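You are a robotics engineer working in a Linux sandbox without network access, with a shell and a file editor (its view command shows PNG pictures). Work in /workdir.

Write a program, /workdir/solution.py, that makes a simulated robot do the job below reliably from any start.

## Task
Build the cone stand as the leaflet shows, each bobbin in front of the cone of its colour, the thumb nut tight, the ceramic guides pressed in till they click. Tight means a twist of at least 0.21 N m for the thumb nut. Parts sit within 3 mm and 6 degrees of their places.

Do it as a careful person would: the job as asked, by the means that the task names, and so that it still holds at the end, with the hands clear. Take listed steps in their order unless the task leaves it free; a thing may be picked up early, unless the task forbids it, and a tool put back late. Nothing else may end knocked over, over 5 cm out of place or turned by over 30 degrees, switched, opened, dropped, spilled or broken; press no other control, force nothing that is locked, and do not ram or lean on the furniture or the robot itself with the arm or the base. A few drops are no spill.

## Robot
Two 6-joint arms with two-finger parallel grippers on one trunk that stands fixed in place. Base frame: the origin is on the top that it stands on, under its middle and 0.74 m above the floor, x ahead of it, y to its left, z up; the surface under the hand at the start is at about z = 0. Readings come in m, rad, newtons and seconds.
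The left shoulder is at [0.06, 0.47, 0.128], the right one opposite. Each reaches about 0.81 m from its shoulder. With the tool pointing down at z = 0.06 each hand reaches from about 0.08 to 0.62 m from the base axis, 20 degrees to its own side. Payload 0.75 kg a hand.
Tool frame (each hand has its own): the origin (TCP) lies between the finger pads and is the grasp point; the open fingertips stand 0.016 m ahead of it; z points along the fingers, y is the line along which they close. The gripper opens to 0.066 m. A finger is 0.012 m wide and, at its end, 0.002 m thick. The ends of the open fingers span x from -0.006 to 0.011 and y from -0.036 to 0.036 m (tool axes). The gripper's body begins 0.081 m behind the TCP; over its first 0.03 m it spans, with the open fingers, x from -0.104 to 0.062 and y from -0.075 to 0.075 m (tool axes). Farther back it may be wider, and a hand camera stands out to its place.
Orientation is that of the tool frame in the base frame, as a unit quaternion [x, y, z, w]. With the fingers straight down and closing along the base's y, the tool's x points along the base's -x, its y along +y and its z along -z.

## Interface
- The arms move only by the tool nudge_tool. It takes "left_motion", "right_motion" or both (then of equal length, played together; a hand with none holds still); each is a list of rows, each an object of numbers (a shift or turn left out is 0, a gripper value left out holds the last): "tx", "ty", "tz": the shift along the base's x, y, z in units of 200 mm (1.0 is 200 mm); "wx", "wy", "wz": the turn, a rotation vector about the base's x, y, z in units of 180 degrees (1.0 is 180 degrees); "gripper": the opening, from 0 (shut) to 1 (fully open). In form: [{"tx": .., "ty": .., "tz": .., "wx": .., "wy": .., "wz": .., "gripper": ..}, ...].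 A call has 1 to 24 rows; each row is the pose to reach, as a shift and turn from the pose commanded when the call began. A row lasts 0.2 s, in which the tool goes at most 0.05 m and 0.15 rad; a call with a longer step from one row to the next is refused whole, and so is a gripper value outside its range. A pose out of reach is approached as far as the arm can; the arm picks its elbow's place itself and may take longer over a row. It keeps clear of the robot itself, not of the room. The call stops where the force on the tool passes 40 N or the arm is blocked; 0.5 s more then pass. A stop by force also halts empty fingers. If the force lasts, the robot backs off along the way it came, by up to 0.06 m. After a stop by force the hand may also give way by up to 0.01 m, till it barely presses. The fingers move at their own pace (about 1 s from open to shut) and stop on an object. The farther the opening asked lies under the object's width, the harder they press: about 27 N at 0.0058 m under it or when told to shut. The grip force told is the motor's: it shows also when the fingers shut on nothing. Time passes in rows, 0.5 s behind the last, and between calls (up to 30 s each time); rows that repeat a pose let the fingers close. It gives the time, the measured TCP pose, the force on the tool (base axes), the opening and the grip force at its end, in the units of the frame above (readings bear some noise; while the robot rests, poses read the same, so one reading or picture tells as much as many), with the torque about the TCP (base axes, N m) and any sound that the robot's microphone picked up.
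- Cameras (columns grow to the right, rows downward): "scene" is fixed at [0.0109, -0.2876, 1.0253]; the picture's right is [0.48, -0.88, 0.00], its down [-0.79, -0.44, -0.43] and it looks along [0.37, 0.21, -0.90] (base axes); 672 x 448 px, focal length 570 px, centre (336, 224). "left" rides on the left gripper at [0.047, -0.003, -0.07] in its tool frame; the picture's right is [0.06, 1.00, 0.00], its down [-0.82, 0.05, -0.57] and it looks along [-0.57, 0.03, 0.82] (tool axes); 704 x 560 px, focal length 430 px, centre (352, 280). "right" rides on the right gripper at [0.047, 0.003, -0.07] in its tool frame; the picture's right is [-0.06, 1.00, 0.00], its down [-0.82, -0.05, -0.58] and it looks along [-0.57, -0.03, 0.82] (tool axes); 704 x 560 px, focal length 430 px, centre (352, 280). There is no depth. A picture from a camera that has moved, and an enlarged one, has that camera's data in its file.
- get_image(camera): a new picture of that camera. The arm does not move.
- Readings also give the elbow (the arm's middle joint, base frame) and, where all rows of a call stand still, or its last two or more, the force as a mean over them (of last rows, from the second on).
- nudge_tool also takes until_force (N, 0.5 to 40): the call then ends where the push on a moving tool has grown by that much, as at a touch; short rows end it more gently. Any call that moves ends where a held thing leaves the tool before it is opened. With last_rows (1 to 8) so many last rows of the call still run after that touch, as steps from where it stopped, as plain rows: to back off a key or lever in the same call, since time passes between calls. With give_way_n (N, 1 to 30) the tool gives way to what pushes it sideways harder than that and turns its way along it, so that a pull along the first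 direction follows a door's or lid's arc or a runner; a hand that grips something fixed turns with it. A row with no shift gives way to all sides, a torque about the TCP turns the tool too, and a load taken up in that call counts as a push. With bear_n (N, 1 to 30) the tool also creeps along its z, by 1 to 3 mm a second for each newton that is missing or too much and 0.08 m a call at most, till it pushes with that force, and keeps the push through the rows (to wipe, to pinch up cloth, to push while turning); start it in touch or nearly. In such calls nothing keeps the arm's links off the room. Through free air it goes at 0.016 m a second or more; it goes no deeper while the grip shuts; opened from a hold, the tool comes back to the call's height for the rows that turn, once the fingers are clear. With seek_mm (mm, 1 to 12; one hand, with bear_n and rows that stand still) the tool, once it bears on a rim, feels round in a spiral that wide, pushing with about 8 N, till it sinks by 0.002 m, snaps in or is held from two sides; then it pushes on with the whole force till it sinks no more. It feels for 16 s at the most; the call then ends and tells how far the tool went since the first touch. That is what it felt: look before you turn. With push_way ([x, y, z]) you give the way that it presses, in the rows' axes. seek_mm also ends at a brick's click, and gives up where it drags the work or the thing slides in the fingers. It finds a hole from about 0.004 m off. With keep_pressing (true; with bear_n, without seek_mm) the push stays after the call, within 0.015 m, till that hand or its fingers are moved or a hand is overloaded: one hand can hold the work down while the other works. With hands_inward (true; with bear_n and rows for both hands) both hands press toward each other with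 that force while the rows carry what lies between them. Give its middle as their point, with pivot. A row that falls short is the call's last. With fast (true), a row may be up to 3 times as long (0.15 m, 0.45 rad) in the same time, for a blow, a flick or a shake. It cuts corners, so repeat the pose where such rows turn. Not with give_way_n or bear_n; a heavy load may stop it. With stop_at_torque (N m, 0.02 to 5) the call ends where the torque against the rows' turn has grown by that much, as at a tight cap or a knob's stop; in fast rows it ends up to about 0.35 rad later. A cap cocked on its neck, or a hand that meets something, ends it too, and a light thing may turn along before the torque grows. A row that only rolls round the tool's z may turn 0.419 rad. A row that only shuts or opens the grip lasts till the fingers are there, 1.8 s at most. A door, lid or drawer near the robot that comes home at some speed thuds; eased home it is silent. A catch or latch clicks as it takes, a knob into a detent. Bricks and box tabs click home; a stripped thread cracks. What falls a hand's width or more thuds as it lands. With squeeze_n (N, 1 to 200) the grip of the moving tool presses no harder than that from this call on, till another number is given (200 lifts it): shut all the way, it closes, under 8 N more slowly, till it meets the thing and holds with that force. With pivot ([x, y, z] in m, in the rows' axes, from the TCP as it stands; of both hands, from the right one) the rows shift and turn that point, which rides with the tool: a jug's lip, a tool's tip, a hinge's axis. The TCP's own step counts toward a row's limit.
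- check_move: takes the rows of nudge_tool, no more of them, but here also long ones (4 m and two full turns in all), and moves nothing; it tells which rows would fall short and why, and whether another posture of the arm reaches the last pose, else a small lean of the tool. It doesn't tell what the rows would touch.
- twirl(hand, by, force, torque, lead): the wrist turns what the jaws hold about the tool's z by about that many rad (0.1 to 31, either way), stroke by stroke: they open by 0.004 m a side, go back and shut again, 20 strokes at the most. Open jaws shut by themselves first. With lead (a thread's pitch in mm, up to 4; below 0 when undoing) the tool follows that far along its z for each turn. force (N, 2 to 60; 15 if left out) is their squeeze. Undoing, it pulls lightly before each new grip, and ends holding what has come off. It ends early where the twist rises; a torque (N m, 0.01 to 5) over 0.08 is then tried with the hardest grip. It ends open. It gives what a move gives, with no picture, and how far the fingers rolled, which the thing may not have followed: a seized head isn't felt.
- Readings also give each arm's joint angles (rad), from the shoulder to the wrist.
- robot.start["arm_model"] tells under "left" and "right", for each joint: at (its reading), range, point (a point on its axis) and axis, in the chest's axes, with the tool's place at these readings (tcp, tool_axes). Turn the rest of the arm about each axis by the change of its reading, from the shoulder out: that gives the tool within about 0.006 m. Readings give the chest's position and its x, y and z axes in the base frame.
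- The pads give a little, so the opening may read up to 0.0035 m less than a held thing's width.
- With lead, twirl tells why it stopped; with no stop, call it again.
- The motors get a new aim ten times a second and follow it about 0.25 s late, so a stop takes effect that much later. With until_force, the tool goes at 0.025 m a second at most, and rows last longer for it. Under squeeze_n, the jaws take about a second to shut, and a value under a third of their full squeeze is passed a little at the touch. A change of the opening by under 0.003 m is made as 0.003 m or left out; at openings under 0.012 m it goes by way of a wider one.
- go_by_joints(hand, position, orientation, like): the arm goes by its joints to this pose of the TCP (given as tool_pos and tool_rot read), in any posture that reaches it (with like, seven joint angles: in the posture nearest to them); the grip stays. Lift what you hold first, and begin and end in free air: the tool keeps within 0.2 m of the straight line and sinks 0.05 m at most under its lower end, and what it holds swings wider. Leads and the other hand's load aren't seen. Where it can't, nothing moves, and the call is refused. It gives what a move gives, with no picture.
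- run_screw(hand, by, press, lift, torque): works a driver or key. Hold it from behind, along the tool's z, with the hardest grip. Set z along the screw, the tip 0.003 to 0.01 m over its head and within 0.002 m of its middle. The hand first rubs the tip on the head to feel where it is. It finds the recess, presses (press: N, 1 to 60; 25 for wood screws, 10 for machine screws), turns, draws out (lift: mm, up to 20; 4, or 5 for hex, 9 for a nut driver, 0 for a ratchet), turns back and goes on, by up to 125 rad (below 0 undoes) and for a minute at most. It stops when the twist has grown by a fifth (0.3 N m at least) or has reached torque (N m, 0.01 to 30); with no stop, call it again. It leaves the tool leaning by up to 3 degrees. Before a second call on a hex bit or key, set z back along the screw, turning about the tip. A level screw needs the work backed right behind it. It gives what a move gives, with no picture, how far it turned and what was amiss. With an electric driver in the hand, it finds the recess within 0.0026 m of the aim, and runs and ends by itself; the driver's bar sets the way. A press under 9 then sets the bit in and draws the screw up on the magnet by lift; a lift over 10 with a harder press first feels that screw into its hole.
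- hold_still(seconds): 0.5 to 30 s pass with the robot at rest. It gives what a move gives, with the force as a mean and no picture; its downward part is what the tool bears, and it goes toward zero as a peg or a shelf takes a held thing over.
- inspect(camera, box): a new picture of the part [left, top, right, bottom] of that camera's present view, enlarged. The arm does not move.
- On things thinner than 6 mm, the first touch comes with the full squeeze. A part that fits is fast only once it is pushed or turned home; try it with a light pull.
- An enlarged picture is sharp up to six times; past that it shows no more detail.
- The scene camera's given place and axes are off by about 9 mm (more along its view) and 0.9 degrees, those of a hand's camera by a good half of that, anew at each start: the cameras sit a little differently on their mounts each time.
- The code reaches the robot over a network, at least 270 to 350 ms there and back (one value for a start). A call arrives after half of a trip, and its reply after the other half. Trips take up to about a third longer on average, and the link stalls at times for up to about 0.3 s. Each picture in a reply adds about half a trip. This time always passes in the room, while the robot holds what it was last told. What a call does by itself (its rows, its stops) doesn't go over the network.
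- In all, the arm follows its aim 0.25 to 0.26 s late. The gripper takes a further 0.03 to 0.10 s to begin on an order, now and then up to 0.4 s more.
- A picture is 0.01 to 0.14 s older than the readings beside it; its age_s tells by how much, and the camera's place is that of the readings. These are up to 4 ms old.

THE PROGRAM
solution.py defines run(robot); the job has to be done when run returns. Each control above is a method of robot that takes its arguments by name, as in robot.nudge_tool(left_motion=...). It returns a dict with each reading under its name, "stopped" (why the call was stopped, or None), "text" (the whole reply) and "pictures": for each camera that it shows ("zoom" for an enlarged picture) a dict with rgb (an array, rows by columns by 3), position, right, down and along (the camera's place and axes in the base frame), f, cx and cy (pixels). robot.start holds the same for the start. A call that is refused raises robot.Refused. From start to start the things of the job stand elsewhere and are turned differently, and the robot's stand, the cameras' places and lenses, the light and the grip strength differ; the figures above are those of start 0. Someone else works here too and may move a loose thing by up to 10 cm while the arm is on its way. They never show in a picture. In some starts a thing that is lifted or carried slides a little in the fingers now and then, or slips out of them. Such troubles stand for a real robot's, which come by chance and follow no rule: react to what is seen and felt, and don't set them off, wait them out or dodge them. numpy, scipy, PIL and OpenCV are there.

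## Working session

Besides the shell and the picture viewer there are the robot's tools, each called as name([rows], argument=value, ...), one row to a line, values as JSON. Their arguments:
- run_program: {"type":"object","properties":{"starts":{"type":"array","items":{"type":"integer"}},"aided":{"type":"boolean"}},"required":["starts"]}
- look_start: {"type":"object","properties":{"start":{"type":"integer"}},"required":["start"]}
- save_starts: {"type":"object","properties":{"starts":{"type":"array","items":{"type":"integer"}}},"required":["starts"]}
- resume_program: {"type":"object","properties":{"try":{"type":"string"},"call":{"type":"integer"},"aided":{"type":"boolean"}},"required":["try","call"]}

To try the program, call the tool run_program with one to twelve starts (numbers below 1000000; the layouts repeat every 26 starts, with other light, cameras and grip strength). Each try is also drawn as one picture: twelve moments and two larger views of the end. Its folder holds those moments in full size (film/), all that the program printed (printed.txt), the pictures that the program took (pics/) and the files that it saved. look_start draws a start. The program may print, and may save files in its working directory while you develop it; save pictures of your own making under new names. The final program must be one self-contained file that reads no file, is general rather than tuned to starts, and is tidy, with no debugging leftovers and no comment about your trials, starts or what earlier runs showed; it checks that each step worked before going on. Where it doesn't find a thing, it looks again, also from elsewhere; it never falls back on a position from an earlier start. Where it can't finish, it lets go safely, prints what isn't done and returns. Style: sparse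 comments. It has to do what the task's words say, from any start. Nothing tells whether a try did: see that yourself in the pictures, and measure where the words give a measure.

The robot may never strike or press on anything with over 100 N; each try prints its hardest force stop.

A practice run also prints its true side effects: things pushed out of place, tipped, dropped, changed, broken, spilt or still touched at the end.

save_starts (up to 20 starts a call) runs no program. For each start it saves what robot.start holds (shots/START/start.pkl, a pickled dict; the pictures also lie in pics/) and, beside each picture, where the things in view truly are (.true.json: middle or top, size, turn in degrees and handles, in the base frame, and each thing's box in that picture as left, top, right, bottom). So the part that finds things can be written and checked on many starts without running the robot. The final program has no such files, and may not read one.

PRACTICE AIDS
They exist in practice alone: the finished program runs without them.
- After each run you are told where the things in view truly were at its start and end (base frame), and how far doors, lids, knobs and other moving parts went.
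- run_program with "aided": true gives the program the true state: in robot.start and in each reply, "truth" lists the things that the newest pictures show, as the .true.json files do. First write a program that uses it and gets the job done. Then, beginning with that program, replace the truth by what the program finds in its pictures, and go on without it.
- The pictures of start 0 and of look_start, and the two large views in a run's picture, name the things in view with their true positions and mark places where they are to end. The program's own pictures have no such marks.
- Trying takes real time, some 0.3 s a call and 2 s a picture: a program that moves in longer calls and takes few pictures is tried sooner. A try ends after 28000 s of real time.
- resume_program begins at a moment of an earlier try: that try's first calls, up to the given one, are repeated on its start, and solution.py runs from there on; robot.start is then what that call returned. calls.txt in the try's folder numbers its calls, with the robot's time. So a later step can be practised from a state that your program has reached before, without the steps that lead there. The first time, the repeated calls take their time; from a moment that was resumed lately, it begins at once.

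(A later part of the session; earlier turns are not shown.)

```bash
cd /workdir && cat src/k_job.py
```

```text
# ---------------------------------------------------------------- the job

# Per kind, in the leaflet's order: parent, places on it, height of the foot, entry and drop.
SEATS = {
    'bobbin': ('base', PINS, PLATE_TOP, 15.9, 0), 'spindle': ('base', BOSSES, PLATE_TOP, 17.9, 0),
    'dish': ('spindle', [(0, 0)] * 2, 17.9, 87.1, 0), 'felt': ('spindle', [(0, 0)] * 2, 21.9, 83.1, 11),
    'holder': ('spindle', [(0, 0)] * 2, 27.9, 77.1, 0), 'cone': ('spindle', [(0, 0)] * 2, 27.9, 77.1, 2),
    'mast': ('base', [SOCKET], PLATE_TOP, 27.9, 0), 'guide arm': ('mast', [(0, 0)], 200, 24.2, 0),
    'washer': ('mast', [(0, 0)], 209, 15.2, 0.5), 'nut': ('mast', [(0, 0)], 213, 12, 8),
    'guide': ('guide arm', ((-68, 0), (68, 0)), 2, 7, 1.5),
}
SIDES = ('brown', 'blue')
COVERED = ('spindle', 'dish', 'felt', 'holder', 'washer')


class Job(Handler):
    WOUND, UNWOUND = -2.7, 2.4

    def __init__(self, robot):
        super().__init__(robot)
        self.todo = [(kind, side) for kind, seat in SEATS.items() for side in range(len(seat[1]))]
        self.placed = {('base', 0): self.base}
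        self.faults = []

    # -- the base

    def base_cost(self, T):
        """How hard it is for the left hand to reach both spindles and for the right to work on top, beside the camera's pole."""
        bosses, socket = apply(T, np.c_[BOSSES, (0, 0)] * MM), apply(T, np.r_[SOCKET, 0] * MM)
        left = np.linalg.norm((bosses - self.left.shoulder)[:, :2], axis=1).max()
        return left + 4 * max(norm((socket - self.right.shoulder)[:2]) - 0.435, 0) + max(0.2 - socket[0], 2 * (0.152 - bosses[:, 0].min()), 0)

    def slide_route(self):
        """Poses along which the base can slide to its handiest free place. It follows a turn only while it slides."""
        start, cell = self.base.T, 0.006
        rim = Box((-120, -65, 0), (120, 65, 0)).skin(0.015)
        rim = rim[(np.abs(rim[:, :2]) > (0.119, 0.064)).any(1)]
        grid = np.mgrid[0:0.58:cell, -0.42:0.2:cell]
        P = np.c_[grid.reshape(2, -1).T, np.full(grid[0].size, 0.007)]
        free = [self.fixed_room(P)] + [t.shape.distance(apply(inv(t.T), P)) for t in self.known() if t is not self.base]
        free = np.min(free, 0).reshape(grid[0].shape)

        def room(T):
            return map_coordinates(free, (apply(T, rim)[:, :2] + (0, 0.42)).T / cell, order=1).min()

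        least = min(0.012, room(start) - MM)
        ends = [flat_pose(x, y, start[2, 3], yaw_of(start) + turn * DEG) for x in spaced(0.16, 0.3, 0.01)
                for y in spaced(-0.17, 0.0, 0.01) for turn in range(-50, 51, 10)]
        vias = [np.array([x, start[1, 3] + y]) for x in np.r_[start[0, 3], 0.17:0.39:0.03] for y in (0, -0.02, 0.02)]
        for end in sorted(ends, key=lambda T: self.base_cost(T) + 0.025 * norm(gap(T, start)[3:])):
            if room(end) < 0.015:
                continue
            turn, (a, b) = gap(end, start)[5], (start[:2, 3], end[:2, 3])
            for via in sorted(vias, key=lambda p: norm(p - a) + norm(b - p)):
                marks = np.cumsum([0, norm(via - a) + 1e-6, norm(b - via) + 1e-6])
                if marks[2] > 0.3 * abs(turn):
                    way = [flat_pose(*[np.interp(s, marks, c) for c in zip(a, via, b)], start[2, 3], yaw_of(start) + turn * s / marks[2])
                           for s in spaced(0, marks[2], 0.008)[1:]]
                    if all(room(T) > least for T in way):
                        return way
        return [start]

    def slide_base(self, way):
        """The base is too heavy to lift, so it is slid by its socket."""
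        arm, base = self.right, self.base
        holds = [pose(np.r_[SOCKET, 24] * MM - R @ TIP, R) for tilt in (0, 10, 20, 30) for heading in (0, 90, 180, 270)
                 for R in [hand_axes(heading * DEG, tilt * DEG)]]
        costs = [self.cheapest(arm, None, base.T, [h], 0.05, 0.044)[0]
                 + max(self.cheapest(arm, base, T, [h], 0.05, 0.044)[0] for T in way[::-4]) for h in holds]
        if np.isinf(min(costs)):
            raise NoWay('the hand cannot get at the base')
        hold = holds[np.argmin(costs)]
        self.use(arm)
        self.travel(arm, raised(base.T @ hold, 0.04), 0.044)
        self.glance(arm, base)
        arm.go(base.T @ hold, 0.012)
        arm.settle(base.T @ hold)
        arm.grip(0, squeeze_n=200)
        if abs(arm.opening - 0.028) > 4 * MM:
            raise Trouble('the fingers missed the socket')
        hold, lead = inv(base.T) @ arm.tool, np.zeros(6)
        try:
            for T in way[3::4] + way[-1:]:
                goal = shifted(raised(T @ hold, 0.007), lead)
                if arm.go(goal, 0.008, learn=False) or not 0.024 < arm.opening < 0.034:
                    break
                lead = np.clip(gap(goal, arm.tool), -0.014, 0.014) * (1, 1, 0, 0, 0, 1)
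        finally:
            arm.follow([arm.q], learn=False)
            T = arm.tool @ inv(hold)
            base.put(flat_pose(T[0, 3], T[1, 3], base.T[2, 3], yaw_of(T)), doubt((4, 4, 0.5), (0.1, 0.1, 4)))
        self.open_and_rise(arm, 0.046)

    def open_and_rise(self, arm, opening):
        arm.grip(opening)
        self.lift(arm, 0.06)

    def place_base(self):
        self.locate(self.base)
        for slides in range(6):
            way = self.slide_route()
            if self.base_cost(self.base.T) < self.base_cost(way[-1]) + 0.025 + 0.02 * slides:
                return
            try:
                self.slide_base(way)
            except Trouble as trouble:
                print(f'{trouble}; trying again')
                self.open_and_rise(self.right, 0.05)
            self.locate(self.base)

    # -- the thumb nut

    def turn_nut(self, arm, angle, push=0.0, **options):
        stud, start = pose(arm.load.T[:3, 3], self.placed['mast', 0].T[:3, :3]), raised(arm.tool, -push)
        path = [arm.q]
        for a in spaced(0, angle, 0.14)[1:]:
            q = arm.joints_for(stud @ flat_pose(0, 0, -a * PITCH / (2 * np.pi), -a) @ inv(stud) @ start, path[-1])
            if q is None:
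                break
            path.append(q)
        return arm.follow(path[1:] or path, learn=False, idle=0.02, **options)

    def leave_nut(self, arm, nut, seat):
        height, arm.load = seat.offset(nut)[2], None
        arm.grip(0.043)
        nut.put(seat.at(height), doubt((0.3, 0.3, 1.5), 1), seat.parent)
        self.jostle(seat.parent)

    def start_nut(self, arm, nut, seat):
        """Bears down and turns, so that the thread catches before the nut is let go."""
        def bear_down():
            arm.go(self.aim(arm, seat, 3.5 * MM, arm.tool[:3, :3]), 0.004, learn=False)

        try:
            bear_down()
            self.turn_nut(arm, min(self.UNWOUND - arm.q[5], np.pi), 3 * MM, stop_at_torque=0.15)
            if seat.offset(nut)[2] > seat.drop:
                bear_down()
        except Trouble as trouble:
            print(trouble)
        self.leave_nut(arm, nut, seat)

    def nut_hold(self, arm, nut):
        axes = turn_onto(arm.tool[:3, 2], -nut.parent.axis) @ arm.tool[:3, :3]
        return pose(nut.at(z=HOLDS['nut'][0]) - axes[:, 2] * TIP[2], axes)

    def regrip_nut(self, arm, nut):
        arm.follow([np.r_[arm.q[:5], a] for a in spaced(arm.q[5], self.WOUND, 0.14)])
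        self.glance(arm, nut, doubt((2, 2, 3), 2), doubt((4, 4, 8), 3))
        arm.settle(self.nut_hold(arm, nut), 0.7 * MM)
        self.take_up(arm, nut)

    def return_to_nut(self, arm, nut, seat):
        """Finds the top of the mast afresh. Where the nut is still on it, the open hand goes back over it."""
        seat.parent.loosen(doubt(0.5, (1.5, 1.5, 2)))
        nut.put(seat.at(0.005), doubt((0.5, 0.5, 4), 1), seat.parent)
        for nth in (0, 3, 6):
            view = self.view_of(arm, nut.middle, 0.2, nth)
            if view and nut in view.shown:
                self.travel(arm, raised(self.nut_hold(arm, nut), 0.035), 0.043)
                arm.go(self.nut_hold(arm, nut), 0.012)
                return True
        nut.known = nut.fitted = False
        return False

    def tighten(self, arm):
        """Turns on in small steps till the twist is ample or the fingers slip. Returns the twist read."""
        twists = [0.0, 0.0]
        for _ in range(12):
            self.turn_nut(arm, 0.045)
            twists.append(-arm.twist)
            if min(twists[-2:]) > 0.38:
                break
        return float(np.mean(sorted(twists)[-2:]))

    def screw_down(self, arm, nut, seat):
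        """Returns the twist that the seated nut was given, less the wrist's own friction."""
        drags, twists = [0.05], []
        for _ in range(24):
            self.regrip_nut(arm, nut)
            if not self.turn_nut(arm, self.UNWOUND - arm.q[5], stop_at_torque=0.13):
                drags.append(-arm.twist)
            elif seat.offset(nut)[2] < 2.5 * MM:
                twists.append(self.tighten(arm) - np.median(drags))
            self.leave_nut(arm, nut, seat)
            if max(twists, default=0) > 0.26 or sum(t > 0.15 for t in twists) == 3:
                break
        self.open_and_rise(arm, 0.043)
        self.check_seated(arm, nut, seat)
        return max(twists, default=0)

    def fit_nut(self, nut, seat):
        arm = self.right
        for attempt in range(5):
            try:
                if not (attempt and self.return_to_nut(arm, nut, seat)):
                    self.fit_part(nut, seat, self.start_nut)
                twist = self.screw_down(arm, nut, seat)
                if twist < 0.21:
                    self.faults.append(f'the thumb nut is not tight ({twist:.2f} N m)')
                return
            except Trouble as trouble:
                print(f'{trouble}; trying again')
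                arm.load = None
                self.open_and_rise(arm, 0.05)
        raise Lost('the thumb nut could not be screwed down')

    # -- the guides

    def press(self, arm, guide, seat):
        """Presses on the guide with shut fingertips till it clicks. The mast leans that way under the push."""
        outwards = unit(seat.at()[:3, 3] - seat.parent.at(z=2))
        crown, nail = seat.at(guide.shape.high[2]), np.array([4, 0, 16.7]) * MM
        for step in (180, 15):
            holds = [pose(-R @ nail, R) for tilt in (0, 8, 15) for heading in range(0, 360, step)
                     for R in [hand_axes(heading * DEG, tilt * DEG)]]
            hold = self.cheapest(arm, guide, crown, holds, 0.025, 0.02)[1]
            if hold is not None:
                break
        else:
            raise NoWay('the fingers cannot get at the guide')

        def tool(height):
            return seat.at(guide.shape.high[2] + height) @ hold

        self.travel(arm, tool(0.018), 0.025)
        self.glance(arm, guide, doubt((1, 1, 3), 2))
        arm.grip(0, squeeze_n=200)
        arm.settle(tool(0.005))
        snaps, rest = arm.snaps, arm.force[2]
        for depth in spaced(0.004, 0.032, 0.004):
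            stopped = arm.go(pose(outwards * min(0.3 * depth, 0.005)) @ tool(-depth), 0.003, learn=False)
            if stopped or arm.snaps > snaps or arm.force[2] - rest > 30:
                break
        arm.go(tool(0.015), 0.008, learn=False)
        self.jostle(seat.parent)
        self.lift(arm, 0.01, 0.025)

    def fit_guide(self, guide, seat):
        def snaps():
            return self.left.snaps + self.right.snaps

        before = snaps()
        for _ in range(4):
            if guide.parent is not seat.parent or not guide.known:
                self.fit_part(guide, seat, self.release)
            try:
                if snaps() == before:
                    self.press(self.worker, guide, seat)
                    self.check_seated(self.worker, guide, seat)
                if snaps() > before:
                    return
            except Trouble as trouble:
                print(f'{trouble}; trying again')
                self.lift(self.worker, 0.04)
                guide.fitted = False
                self.locate(guide)
                guide.fitted = guide.parent is seat.parent
        self.faults.append('a ceramic guide has not clicked home')

    def square_up(self):
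        """The mast has play in its socket; a pinch of the flat fingertips sets the guide arm square with the base."""
        arm, bar = self.right, self.placed['guide arm', 0]
        holds = [pose(EX * x * MM) @ hold_on(bar, hand_axes(heading * DEG, tilt * DEG), False)
                 for x in (-39, 39) for heading in (0, 180) for tilt in (0, 10)]
        for nth in range(4):
            self.jostle(bar)
            view = self.view_of(arm, bar.middle, 0.2, nth)
            if not view or bar not in view.shown:
                continue
            skew = wrap(yaw_of(inv(self.base.T) @ bar.T), np.pi)
            beyond = flat_pose(0, 0, 0, -(1.5 + 0.4 * nth) * skew)
            hold = self.cheapest(arm, bar, bar.T @ beyond, holds, 0.035, 0.04)[1]
            if abs(skew) < 1.3 * DEG or hold is None:
                return
            self.travel(arm, raised(bar.T @ beyond @ hold, 0.035), 0.04)
            self.glance(arm, bar)
            arm.go(bar.T @ beyond @ hold, 0.012)
            arm.settle(bar.T @ beyond @ hold)
            arm.grip(0, squeeze_n=15)
            self.open_and_rise(arm, 0.04)
            bar.parent.correct(np.r_[np.zeros(5), -skew / 2])
            bar.parent.loosen(doubt(0, (0, 0, 2)))

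    # -- step by step

    def part_for(self, kind, side):
        loose = [t for t in self.things if t.kind == kind and not t.fitted]
        if len(COLOURS[kind]) == 1:
            return loose[0]
        for _ in range(3):
            match = [t for t in loose if t.colour == SIDES[side]]
            if len(match) == 1:
                return match[0]
            for thing in loose:
                thing.colour = None
                self.locate(thing)
        raise Lost(f'no {SIDES[side]} {kind} can be told')

    def step(self, kind, side):
        parent, places, z, entry, drop = SEATS[kind]
        seat = Seat(self.placed[parent, side if parent == 'spindle' else 0], *places[side], z, entry, drop)
        part = self.part_for(kind, side)
        if kind == 'nut':
            self.fit_nut(part, seat)
        elif kind == 'guide':
            self.fit_guide(part, seat)
        else:
            self.fit_part(part, seat, self.release_centred if kind == 'cone' else self.release)
        self.placed[kind, side] = part

    def build(self):
        while self.todo:
            self.step(*self.todo[0])
            self.todo.pop(0)
        self.square_up()
        self.audit()

    def audit(self):
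        """Looks once more at all that shows on the finished stand."""
        unseen = {part: f'{kind} {side + 1}' for (kind, side), part in self.placed.items() if kind not in COVERED}
        for nth, arm, distance in product((0, 4), (self.right, self.left), (0.22, 0.33)):
            for part in reversed(list(unseen)):
                view = part in unseen and self.view_of(arm, part.middle, distance, nth)
                for thing in view.shown if view else []:
                    unseen.pop(thing, None)
        self.faults += [f'{name} does not show in its place' for name in unseen.values()]

    def withdraw(self):
        """Lays down what is still held and takes both hands clear."""
        for arm in sorted(self.arms, key=lambda arm: arm.parked):
            for action in (self.put_aside, self.park) if arm.load else (self.park,):
                try:
                    action(arm)
                except Trouble as trouble:
                    print(trouble)


def run(robot):
    job = Job(robot)
    try:
        job.survey()
        job.place_base()
        job.build()
    except (Trouble, Lost) as trouble:
        print(f'Stopped: {trouble}')
    job.withdraw()
    undone = job.faults + [f'{kind} {side + 1} is not fitted' for kind, side in job.todo]
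    print('Not done: ' + '; '.join(undone) if undone else 'The cone stand is built.')
```

```bash
cd /workdir && cat src/j_handle.py src/i_plan.py
```

```text
# ---------------------------------------------------------------- handling things

class Handler(Planner):
    """Picks things up and sets them into their seats."""

    def __init__(self, robot):
        super().__init__(robot)
        self.worker, self.origin = self.right, None

    def glance(self, arm, thing, *slacks):
        """A close look, in which the thing has to show. It may have moved within the slacks, the least first."""
        view = self.look(arm)
        for slack in slacks or [None]:
            if slack is not None:
                self.recheck(view, thing, slack)
            shown, missing = self.track(view)
            if thing in shown:
                break
        else:
            raise Trouble(f'the {thing.kind} does not show where it should be')
        if self.base in missing and self.base.support < 0.3 < self.in_view(view, self.base):
            self.base.sought = True
            raise Trouble('the base does not show where it should be')

    def see_load(self, arm):
        """The load may have slid or turned between the fingers."""
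        part = arm.load
        pivot = TIP - part.local[:3, 3]
        part.loosen(doubt((0.3, 0.05, 0.3), (0.1, 0.5, 0.1), pivot))
        self.glance(arm, part, doubt((4, 0.3, 4), (3, 12, 3), pivot), doubt((8, 0.5, 12), (5, 25, 5), pivot))

    def jostle(self, thing):
        """What has been touched may have shifted within its play."""
        if thing.large:
            thing.loosen(doubt((0.2, 0.2, 0) if thing is self.base else (1, 1, 0), (0, 0, 0.2)))
        else:
            for other in self.known():
                if other is thing or other.parent is thing:
                    other.loosen(doubt(0.2, (0.4, 0.4, 1.2)))
            if thing.parent is not None:
                self.jostle(thing.parent)

    def pick(self, arm, part, hold, spare):
        axes, rise = (part.T @ hold)[:3, :3], self.rise(part, part.T)
        slack = doubt((4, 4, 1), 3, part.T[:3, :3] @ part.shape.centre)

        def tool():
            return pose(apply(part.T, apply(hold, TIP)) - axes @ TIP, axes)

        above = max(apply(part.T, part.shape.skin)[:, 2].max() - apply(tool(), TIP)[2], 0) + 0.012
        self.use(arm)
        self.travel(arm, raised(tool(), above + 0.015), min(HOLDS[part.kind][1] * MM + spare + 2 * MM, arm.FULL))
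        self.glance(arm, part, slack)
        arm.settle(raised(tool(), above), 1.5 * MM)
        self.glance(arm, part, slack)
        arm.go(tool(), 0.012)
        if norm(gap(tool(), arm.tool)[:3]) > 5 * MM:
            raise Trouble(f'the fingers do not get round the {part.kind}')
        arm.settle(tool())
        self.origin = part.T, part.parent
        self.take_up(arm, part)
        self.jostle(self.origin[1] or self.trays[arm])
        self.lift(arm, rise)

    def take_up(self, arm, part):
        arm.grip(0, squeeze_n=SQUEEZE.get(part.kind, 200))
        if not arm.holds(part):
            raise Trouble(f'the fingers closed to {arm.opening / MM:.0f} mm on the {part.kind}')
        local = inv(arm.tool) @ part.T
        grip = apply(local, EZ * HOLDS[part.kind][0] * MM)
        local[1, 3] -= grip[1]
        part.reset(arm.hand, local, doubt((1, 0.3, 1), (1.5, 2, 1.5), grip * (1, 0, 1) - local[:3, 3]))
        if part.kind in SQUEEZE:
            part.shape = Squashed(part.shape, local[1, :3], arm.opening / HOLDS[part.kind][1] / MM)
        arm.load = part

    def aim(self, arm, seat, height, axes):
        """The tool pose, near these axes, that has the load in line with its seat and so far above it."""
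        part, target = arm.load, seat.at(height)
        R = axes @ part.local[:3, :3]
        R = turn_onto(R[:, 2], target[:3, 2]) @ R
        period = HOLDS[part.kind][2]
        if period:
            R = rot(target[:3, 2] * wrap(rotvec(target[:3, :3] @ R.T) @ target[:3, 2], period * DEG)) @ R
        return pose(target[:3, 3], R) @ inv(part.local)

    def bring(self, arm, seat):
        """Carries the load to just above a seat. Returns the hand's axes there."""
        part, axes = arm.load, None
        for _ in range(3):
            hold = inv(part.local)
            end = self.way_in(arm, part, hold, seat)[1]
            if end is None:
                raise NoWay(f'the {part.kind} cannot be set down as it is held')
            axes = (seat.at() @ end)[:3, :3]
            self.travel(arm, self.aim(arm, seat, seat.entry + 0.02, axes))
            self.see_load(arm)
            change = gap(inv(part.local), hold)
            if norm(change[:3]) < 4 * MM and norm(change[3:]) < 6 * DEG:
                break
        return axes

    def line_up(self, arm, seat, axes):
        for height in (6, 4, 6, 4):
            arm.go(self.aim(arm, seat, seat.entry + height * MM, axes), 0.008)
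            if norm(seat.offset(arm.load)[:2]) < 0.8 * MM:
                break

    def dip(self, arm, seat, axes, swirl):
        """Down into the seat; a swirl first rubs the load lightly round on the rim."""
        goals = [pose(swirl * min(3 * t, 1) * rot(EZ * 4 * np.pi * t)[0]) @ self.aim(arm, seat, seat.entry - 4 * MM * t, axes)
                 for t in np.linspace(0, 1, 17 if swirl else 0)]
        depth, path = max(seat.entry - 0.007, min(seat.drop, seat.entry - 0.006)), [arm.q]
        for goal in goals + [self.aim(arm, seat, depth, axes)]:
            path += arm.line(goal, path[-1], 0.004) or []
        arm.follow(path[1:] or path, learn=False)

    def mate(self, arm, seat):
        """Feels the load into its seat: line up, dip in, and where it lands on a rim, look again."""
        part, axes = arm.load, self.bring(arm, seat)
        arm.go(self.aim(arm, seat, seat.entry + 0.01, axes), 0.008)
        for swirl in (0, 1.2, 0, 2, 1.2, 2.8, 2):
            self.see_load(arm)
            self.line_up(arm, seat, axes)
            self.dip(arm, seat, axes, swirl * MM)
            if seat.offset(part)[2] < seat.entry - 3 * MM:
                self.see_load(arm)
                if seat.offset(part)[2] < seat.entry - 2.5 * MM and self.slide_home(arm, seat, axes):
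                    return
            self.jostle(seat.parent)
            arm.go(self.aim(arm, seat, seat.entry + 0.008, axes), 0.008, learn=False)
        raise Trouble(f'the {part.kind} does not go in')

    def open_width(self, arm, part):
        return min((HOLDS[part.kind][1] + 6) * MM, arm.FULL)

    def lowest(self, arm, seat, axes):
        """The least height over its seat at which the load can be let go with room for the fingers."""
        opening = self.open_width(arm, arm.load)
        return next((height for height in spaced(seat.drop, seat.drop + 0.012, MM)
                     if self.hand_room(arm, self.aim(arm, seat, height, axes), opening) > 0.3 * seat.drop), seat.drop)

    def slide_home(self, arm, seat, axes):
        for extra in (0, 2, 5):
            low = self.lowest(arm, seat, axes)
            if seat.offset(arm.load)[2] < low + 1.5 * MM + 0.2 * seat.drop:
                return True
            arm.go(self.aim(arm, seat, low - extra * MM, axes), 0.01, learn=False)
            self.see_load(arm)
        return seat.offset(arm.load)[2] < self.lowest(arm, seat, axes) + 2.5 * MM

    def let_go(self, arm, T, cov, parent=None):
        part, arm.load = arm.load, None
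        for _ in range(3):
            arm.grip(self.open_width(arm, part))
            if arm.opening > self.open_width(arm, part) - 3 * MM:
                break
            arm.grip(0)
            self.lift(arm, 0.006)
        part.put(T, cov, parent)
        part.shape = SHAPES[part.kind]
        self.lift(arm, max(apply(T, part.shape.skin)[:, 2].max() - apply(arm.tool, TIP)[2], 0) + 0.02)

    def lay_down(self, arm, spot):
        part, axes = arm.load, self.bring(arm, spot)
        arm.go(self.aim(arm, spot, spot.drop + 6 * MM, axes), 0.01)
        arm.go(self.aim(arm, spot, spot.drop, axes), 0.004, learn=False)
        self.let_go(arm, raised(part.T, spot.T[2, 3] - part.T[2, 3]), doubt((2, 2, 1), 3))

    def put_aside(self, arm):
        """Puts the load back into its block, or down on any free place."""
        part = arm.load
        if part.kind in SLENDER:
            home = Seat(self.trays[part.arm], *part.home, SLENDER[part.kind])
            if self.way_in(arm, part, inv(part.local), home)[1] is not None:
                self.mate(arm, home)
                return self.release(arm, part, home)
        for drop in (0, 4 * MM, 10 * MM):
            for place in islice(self.places(arm, part), 8):
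                for spot in self.standing(arm, part, place, drop) + self.lying(arm, part, place, drop):
                    if self.way_in(arm, part, inv(part.local), spot)[1] is not None:
                        return self.lay_down(arm, spot)
        raise NoWay(f'there is no place to lay the {part.kind} down')

    def release(self, arm, part, seat):
        self.let_go(arm, seat.at() @ flat_pose(0, 0, 0, seat.turn(part)), doubt((0.3, 0.3, 1.5), 1.0), seat.parent)
        self.check_seated(arm, part, seat)

    def release_centred(self, arm, part, seat):
        """For a part with much play in its seat."""
        for _ in range(5):
            if norm(seat.offset(part)[:2]) < 0.8 * MM:
                break
            arm.go(self.aim(arm, seat, seat.drop, arm.tool[:3, :3]), 0.004, learn=False)
            self.see_load(arm)
        self.let_go(arm, seat.at() @ pose(seat.offset(part) * (1, 1, 0)), doubt(1.5, 1.0), seat.parent)
        self.check_seated(arm, part, seat)

    def check_seated(self, arm, part, seat):
        self.jostle(seat.parent)
        self.glance(arm, part, doubt((1, 1, 8), 4))
        if not seat.has(part):
            raise Trouble(f'the {part.kind} sits {norm(seat.offset(part)) / MM:.0f} mm off its place')

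    def note_loss(self, arm, seat):
        """A thing that has slipped out is first sought where it would fall to."""
        part, arm.load = arm.load, None
        part.shape = SHAPES[part.kind]
        x, y, _ = part.middle
        for T, parent in (self.origin, (seat.at(), seat.parent)):
            if norm(apply(T, part.shape.centre)[:2] - (x, y)) < 0.015:
                return part.put(T, doubt((2, 2, 3), 2), parent)
        part.put(resting(part.shape, 0, 0, x, y, self.level_at(x, y)), doubt(5, 5))
        part.known = False

    def recover(self, arm, part, seat):
        """Brings the hand back to free air, holding the part only if it truly is in the fingers."""
        if arm.load:
            arm.grip(0)
            if not arm.holds(part):
                self.note_loss(arm, seat)
        if arm.load:
            self.lift(arm, self.rise(part, part.T))
        else:
            arm.grip(min(max(arm.opening + 6 * MM, (HOLDS[part.kind][1] + 8) * MM), arm.FULL))
            self.lift(arm, 0.05)

    def fetch(self, part, seat):
        """Gets the part into a hand that can seat it. Returns that arm, or None where the part is in its seat."""
        for trip in range(5):
            self.locate(part)
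            if seat.has(part):
                return part.put(seat.at() @ flat_pose(0, 0, 0, seat.turn(part)), doubt(0.7, 1.0), seat.parent)
            arm, (hold, spare), goal = self.choose(part, seat, trip < 3)
            self.worker = arm
            self.pick(arm, part, hold, spare)
            if goal is seat:
                return arm
            self.lay_down(arm, goal)
        raise Trouble(f'the {part.kind} cannot be brought into reach')

    def fit_part(self, part, seat, finish):
        """Seats a part, taking it up again after any mishap."""
        failures, self.worker = 0, part.arm
        for _ in range(10):
            try:
                if self.base.sought:
                    self.locate(self.base)
                if self.worker.load and failures % 2 == 0:
                    self.put_aside(self.worker)
                arm = self.worker if self.worker.load else self.fetch(part, seat)
                if arm:
                    self.mate(arm, seat)
                    finish(arm, part, seat)
                part.fitted = True
                return
            except Trouble as trouble:
                print(f'{trouble}; trying again')
                self.barred.append(self.aimed)
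                failures = failures + 1 if self.worker.load else 0
                try:
                    self.recover(self.worker, part, seat)
                except Trouble:
                    self.recover(self.worker, part, seat)
        raise Lost(f'the {part.kind} could not be fitted')
# ---------------------------------------------------------------- choosing holds

def heading_of(tool):
    return float(np.arctan2(-tool[0, 1], tool[1, 1]))


def hold_on(part, R, upturned):
    """The tool's pose in the part's axes. The nut is held on the wrist's axis."""
    height = UPTURNED[part.kind] if upturned and part.kind in UPTURNED else HOLDS[part.kind][0]
    return pose(EZ * height * MM - R @ (TIP * (part.kind != 'nut', 1, 1)), R)


class Seat:
    """Where a part goes on its parent. It meets the parent `entry` above that and is let go `drop` above; in mm."""

    def __init__(self, parent, x, y, z, entry, drop=0.0):
        self.parent, self.local = parent, pose(np.array([x, y, z]) * MM)
        self.entry, self.drop = entry * MM, drop * MM

    def at(self, height=0.0):
        return self.parent.T @ self.local @ pose(EZ * height)

    def offset(self, part):
        return apply(inv(self.at()), part.T[:3, 3])

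    def turn(self, part):
        """By how much the part is turned in the seat, where that makes a difference."""
        period = HOLDS[part.kind][2] * DEG
        return wrap(yaw_of(inv(self.at()) @ part.T), period) if period else 0.0

    def has(self, part):
        lean = angle_between(part.axis, self.at()[:3, 2])
        offset = self.offset(part)
        return norm(offset) < 2.6 * MM and norm(offset[:2]) < 1.8 * MM and max(lean, abs(self.turn(part))) < 5.5 * DEG


class Spot:
    """A free place to lay a part down."""

    def __init__(self, T, drop=0.0):
        self.T, self.entry, self.drop = T, drop + 0.02, drop

    def at(self, height=0.0):
        return raised(self.T, height)


class Planner(Finder):
    """Chooses how to hold things. A hold that leaves no room for error costs more than is fair."""

    FAIR = 3.5

    def rough_cost(self, arm, tool, rise):
        stretch = max(arm.stretch(tool), arm.stretch(raised(tool, rise)))
        if stretch > 0.588 or tool[2, 2] > -0.45 or abs(tool[2, 1]) > 0.55:
            return np.inf
        away = abs(wrap(heading_of(tool) - arm.bearing(tool[:3, 3])))
        return (0.5 * np.arccos(min(-tool[2, 2], 1)) + abs(tool[2, 1]) + 0.4 * away + 25 * max(stretch - 0.55, 0)
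                + self.FAIR * (stretch > 0.582))

    def tight_cost(self, arm, thing, tool, rise, opening):
        """How cramped a grasp is; infinite where the hand can't get there and straight up from there."""
        body = self.room(apply(tool, BODY_POINTS), ignore=[thing])
        tips = self.room(apply(tool, hand_points(opening)[0][len(BODY_POINTS):]), ignore=[thing])
        q = arm.joints_for(tool) if body > 4 * MM and tips > -0.5 * MM else None
        if q is None or arm.joints_for(raised(tool, rise), q) is None:
            return np.inf
        if any(self.hand_room(arm, raised(tool, h), opening, [thing], q) < -0.5 * MM for h in spaced(0, rise, 0.025)):
            return np.inf
        marginal = body < 8 * MM or q[4] < 0.4 or np.abs(arm.limits - q[:, None]).min() < 0.16
        return (0.3 * max(2 - tips / MM, 0) + 0.06 * max(25 - body / MM, 0) + self.FAIR * marginal + self.ill_luck(tool)
                + 3 * max(0.8 - q[4], 0) + 3 * max(q[4] - 2.0, 0) + 2 * max(abs(q[5]) - 2.6, 0))

    def cheapest(self, arm, thing, T, holds, rise, opening, bound=np.inf):
        """The cost and the best of these holds on a thing at T, if it beats the bound."""
        best = None
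        for rough, hold in sorted(((self.rough_cost(arm, T @ h, rise), h) for h in holds), key=lambda c: c[0]):
            if rough >= bound:
                break
            cost = rough + self.tight_cost(arm, thing, T @ hold, rise, min(opening, arm.FULL))
            if cost < bound:
                bound, best = cost, hold
        return (np.inf if best is None else bound), best

    def holds_round(self, part, T, hold):
        """The holds that are the same as this one, as the part looks the same when turned."""
        period = HOLDS[part.kind][2]
        level = 0 if period else np.arctan2(T[2, 1], T[2, 0]) - np.arctan2(hold[1, 1], hold[0, 1]) + np.pi / 2
        return [flat_pose(0, 0, 0, level + a) @ hold for a in np.arange(0, 360, period or 15) * DEG]

    def way_in(self, arm, part, hold, seat, bound=np.inf):
        T = seat.at(seat.drop)
        return self.cheapest(arm, part, T, self.holds_round(part, T, hold), seat.entry - seat.drop + 0.02,
                             (HOLDS[part.kind][1] + 6) * MM, bound)

    def plan(self, arm, part, T, seat, most):
        """A hold that serves both for taking the part at T and for seating it, or None."""
        leans = [angle_between(pose_[:3, 2], EZ) for pose_ in (T, seat.at())]
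        tilts = np.arange(-172.5, 181, 7.5) * DEG
        seated = isinstance(seat, Seat)
        if seated and part.kind == 'nut':
            tilts = tilts[np.abs(tilts) < 10 * DEG]

        def awkward(tilt):
            """The nut is best turned upright, and the camera has to see a part from the side."""
            return seated * (8 * abs(tilt) if part.kind == 'nut' else np.clip(-5 * tilt, 0, 1))

        def least(tilt):
            return 0.5 * sum(abs(abs(tilt) - lean) for lean in leans) + awkward(tilt)

        rise = self.rise(part, T)
        for spare in (12, 7):
            bound, best = most, None
            for tilt in sorted(tilts, key=least):
                if least(tilt) >= bound or max(abs(abs(tilt) - lean) for lean in leans) > 63 * DEG:
                    continue
                holds = self.holds_round(part, T, hold_on(part, hand_axes(0.0, tilt), T[2, 2] < -0.7))
                cost, hold = self.cheapest(arm, part, T, holds, rise, (HOLDS[part.kind][1] + spare) * MM, bound)
                if hold is not None:
                    cost += awkward(tilt)
                    cost += self.way_in(arm, part, hold, seat, bound - cost)[0]
                    if cost < bound:
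                        bound, best = cost, (hold, spare * MM)
            if best:
                return best
        return None

    def rise(self, part, T):
        """How far the part has to be lifted to come free."""
        P = apply(T, part.shape.skin)
        return next((h for h in spaced(0.045, 0.125, 0.01) if self.room(P + EZ * h, ignore=[part]) > 0.008), 0.045)

    def places(self, arm, part):
        """Free places on the trays or the table with room for the part, the handiest first."""
        grid = [(x, y) for x in spaced(0.15, 0.42, 0.03) for y in spaced(-0.57, 0.33, 0.03)]
        size = min(norm(part.shape.high - part.shape.low) / 2 + 0.015, 0.06)
        disc = np.array([(r * np.cos(a), r * np.sin(a)) for r in spaced(0, size, 0.01) for a in spaced(0, 6, 0.4)])
        given = []
        for place in sorted(np.array(grid), key=lambda p: abs(norm(p - arm.shoulder[:2]) - 0.36) + 0.1 * abs(p[1])):
            level = self.level_at(*place)
            if (all(norm(place - other) > 0.07 for other in given)
                    and self.room(np.c_[place + disc, np.full(len(disc), level + 3 * MM)], ignore=[part]) > 2.5 * MM
                    and all(abs(self.level_at(*p) - level) < MM for p in place + disc[-16:])):
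                given.append(place)
                yield (*place, level)

    def standing(self, arm, part, place, drop=0.0):
        return [] if part.kind in SLENDER else [Spot(resting(part.shape, arm.bearing(place), 0, *place), drop)]

    def lying(self, arm, part, place, drop=0.0):
        poses = [resting(part.shape, arm.bearing(place) + turn * DEG, tilt * DEG, *place)
                 for tilt in TILTS.get(part.kind, ()) if 80 < tilt < 180 for turn in (180, 0, 90, -90)]
        return [Spot(T, drop) for T in poses if self.room(apply(raised(T, 0.008), part.shape.skin), ignore=[part]) > 0.007]

    def stopovers(self, part, seat, most):
        """Spots from which the part can go on: standing ones, then lying ones."""
        arm, upright = part.arm, []
        for place in islice(self.places(arm, part), 4):
            for spot in self.standing(arm, part, place):
                if self.plan(arm, part, spot.T, seat, most):
                    upright.append(spot)
                    yield spot
        for place in islice(self.places(arm, part), 4 * (part.axis[2] < 0.7)):
            for spot in self.lying(arm, part, place)[:2]:
                if any(self.plan(arm, part, spot.T, goal, most) for goal in upright[:1] + [seat]):
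                    yield spot

    def choose(self, part, seat, fussy):
        """The arm, hold and goal for the part's next trip: straight to its seat, or to a spot from which it can get there."""
        arms = sorted(self.arms, key=lambda arm: arm is not part.arm)
        for most in (self.FAIR, np.inf) if fussy else (np.inf,):
            for arm in arms[:1 if part.kind == 'nut' else 2]:
                plan = self.plan(arm, part, part.T, seat, most)
                if plan:
                    return arm, plan, seat
            for spot in self.stopovers(part, seat, most):
                for arm in arms:
                    plan = self.plan(arm, part, part.T, spot, most)
                    if plan:
                        return arm, plan, spot
        raise NoWay(f'no hand can get at the {part.kind}')
```

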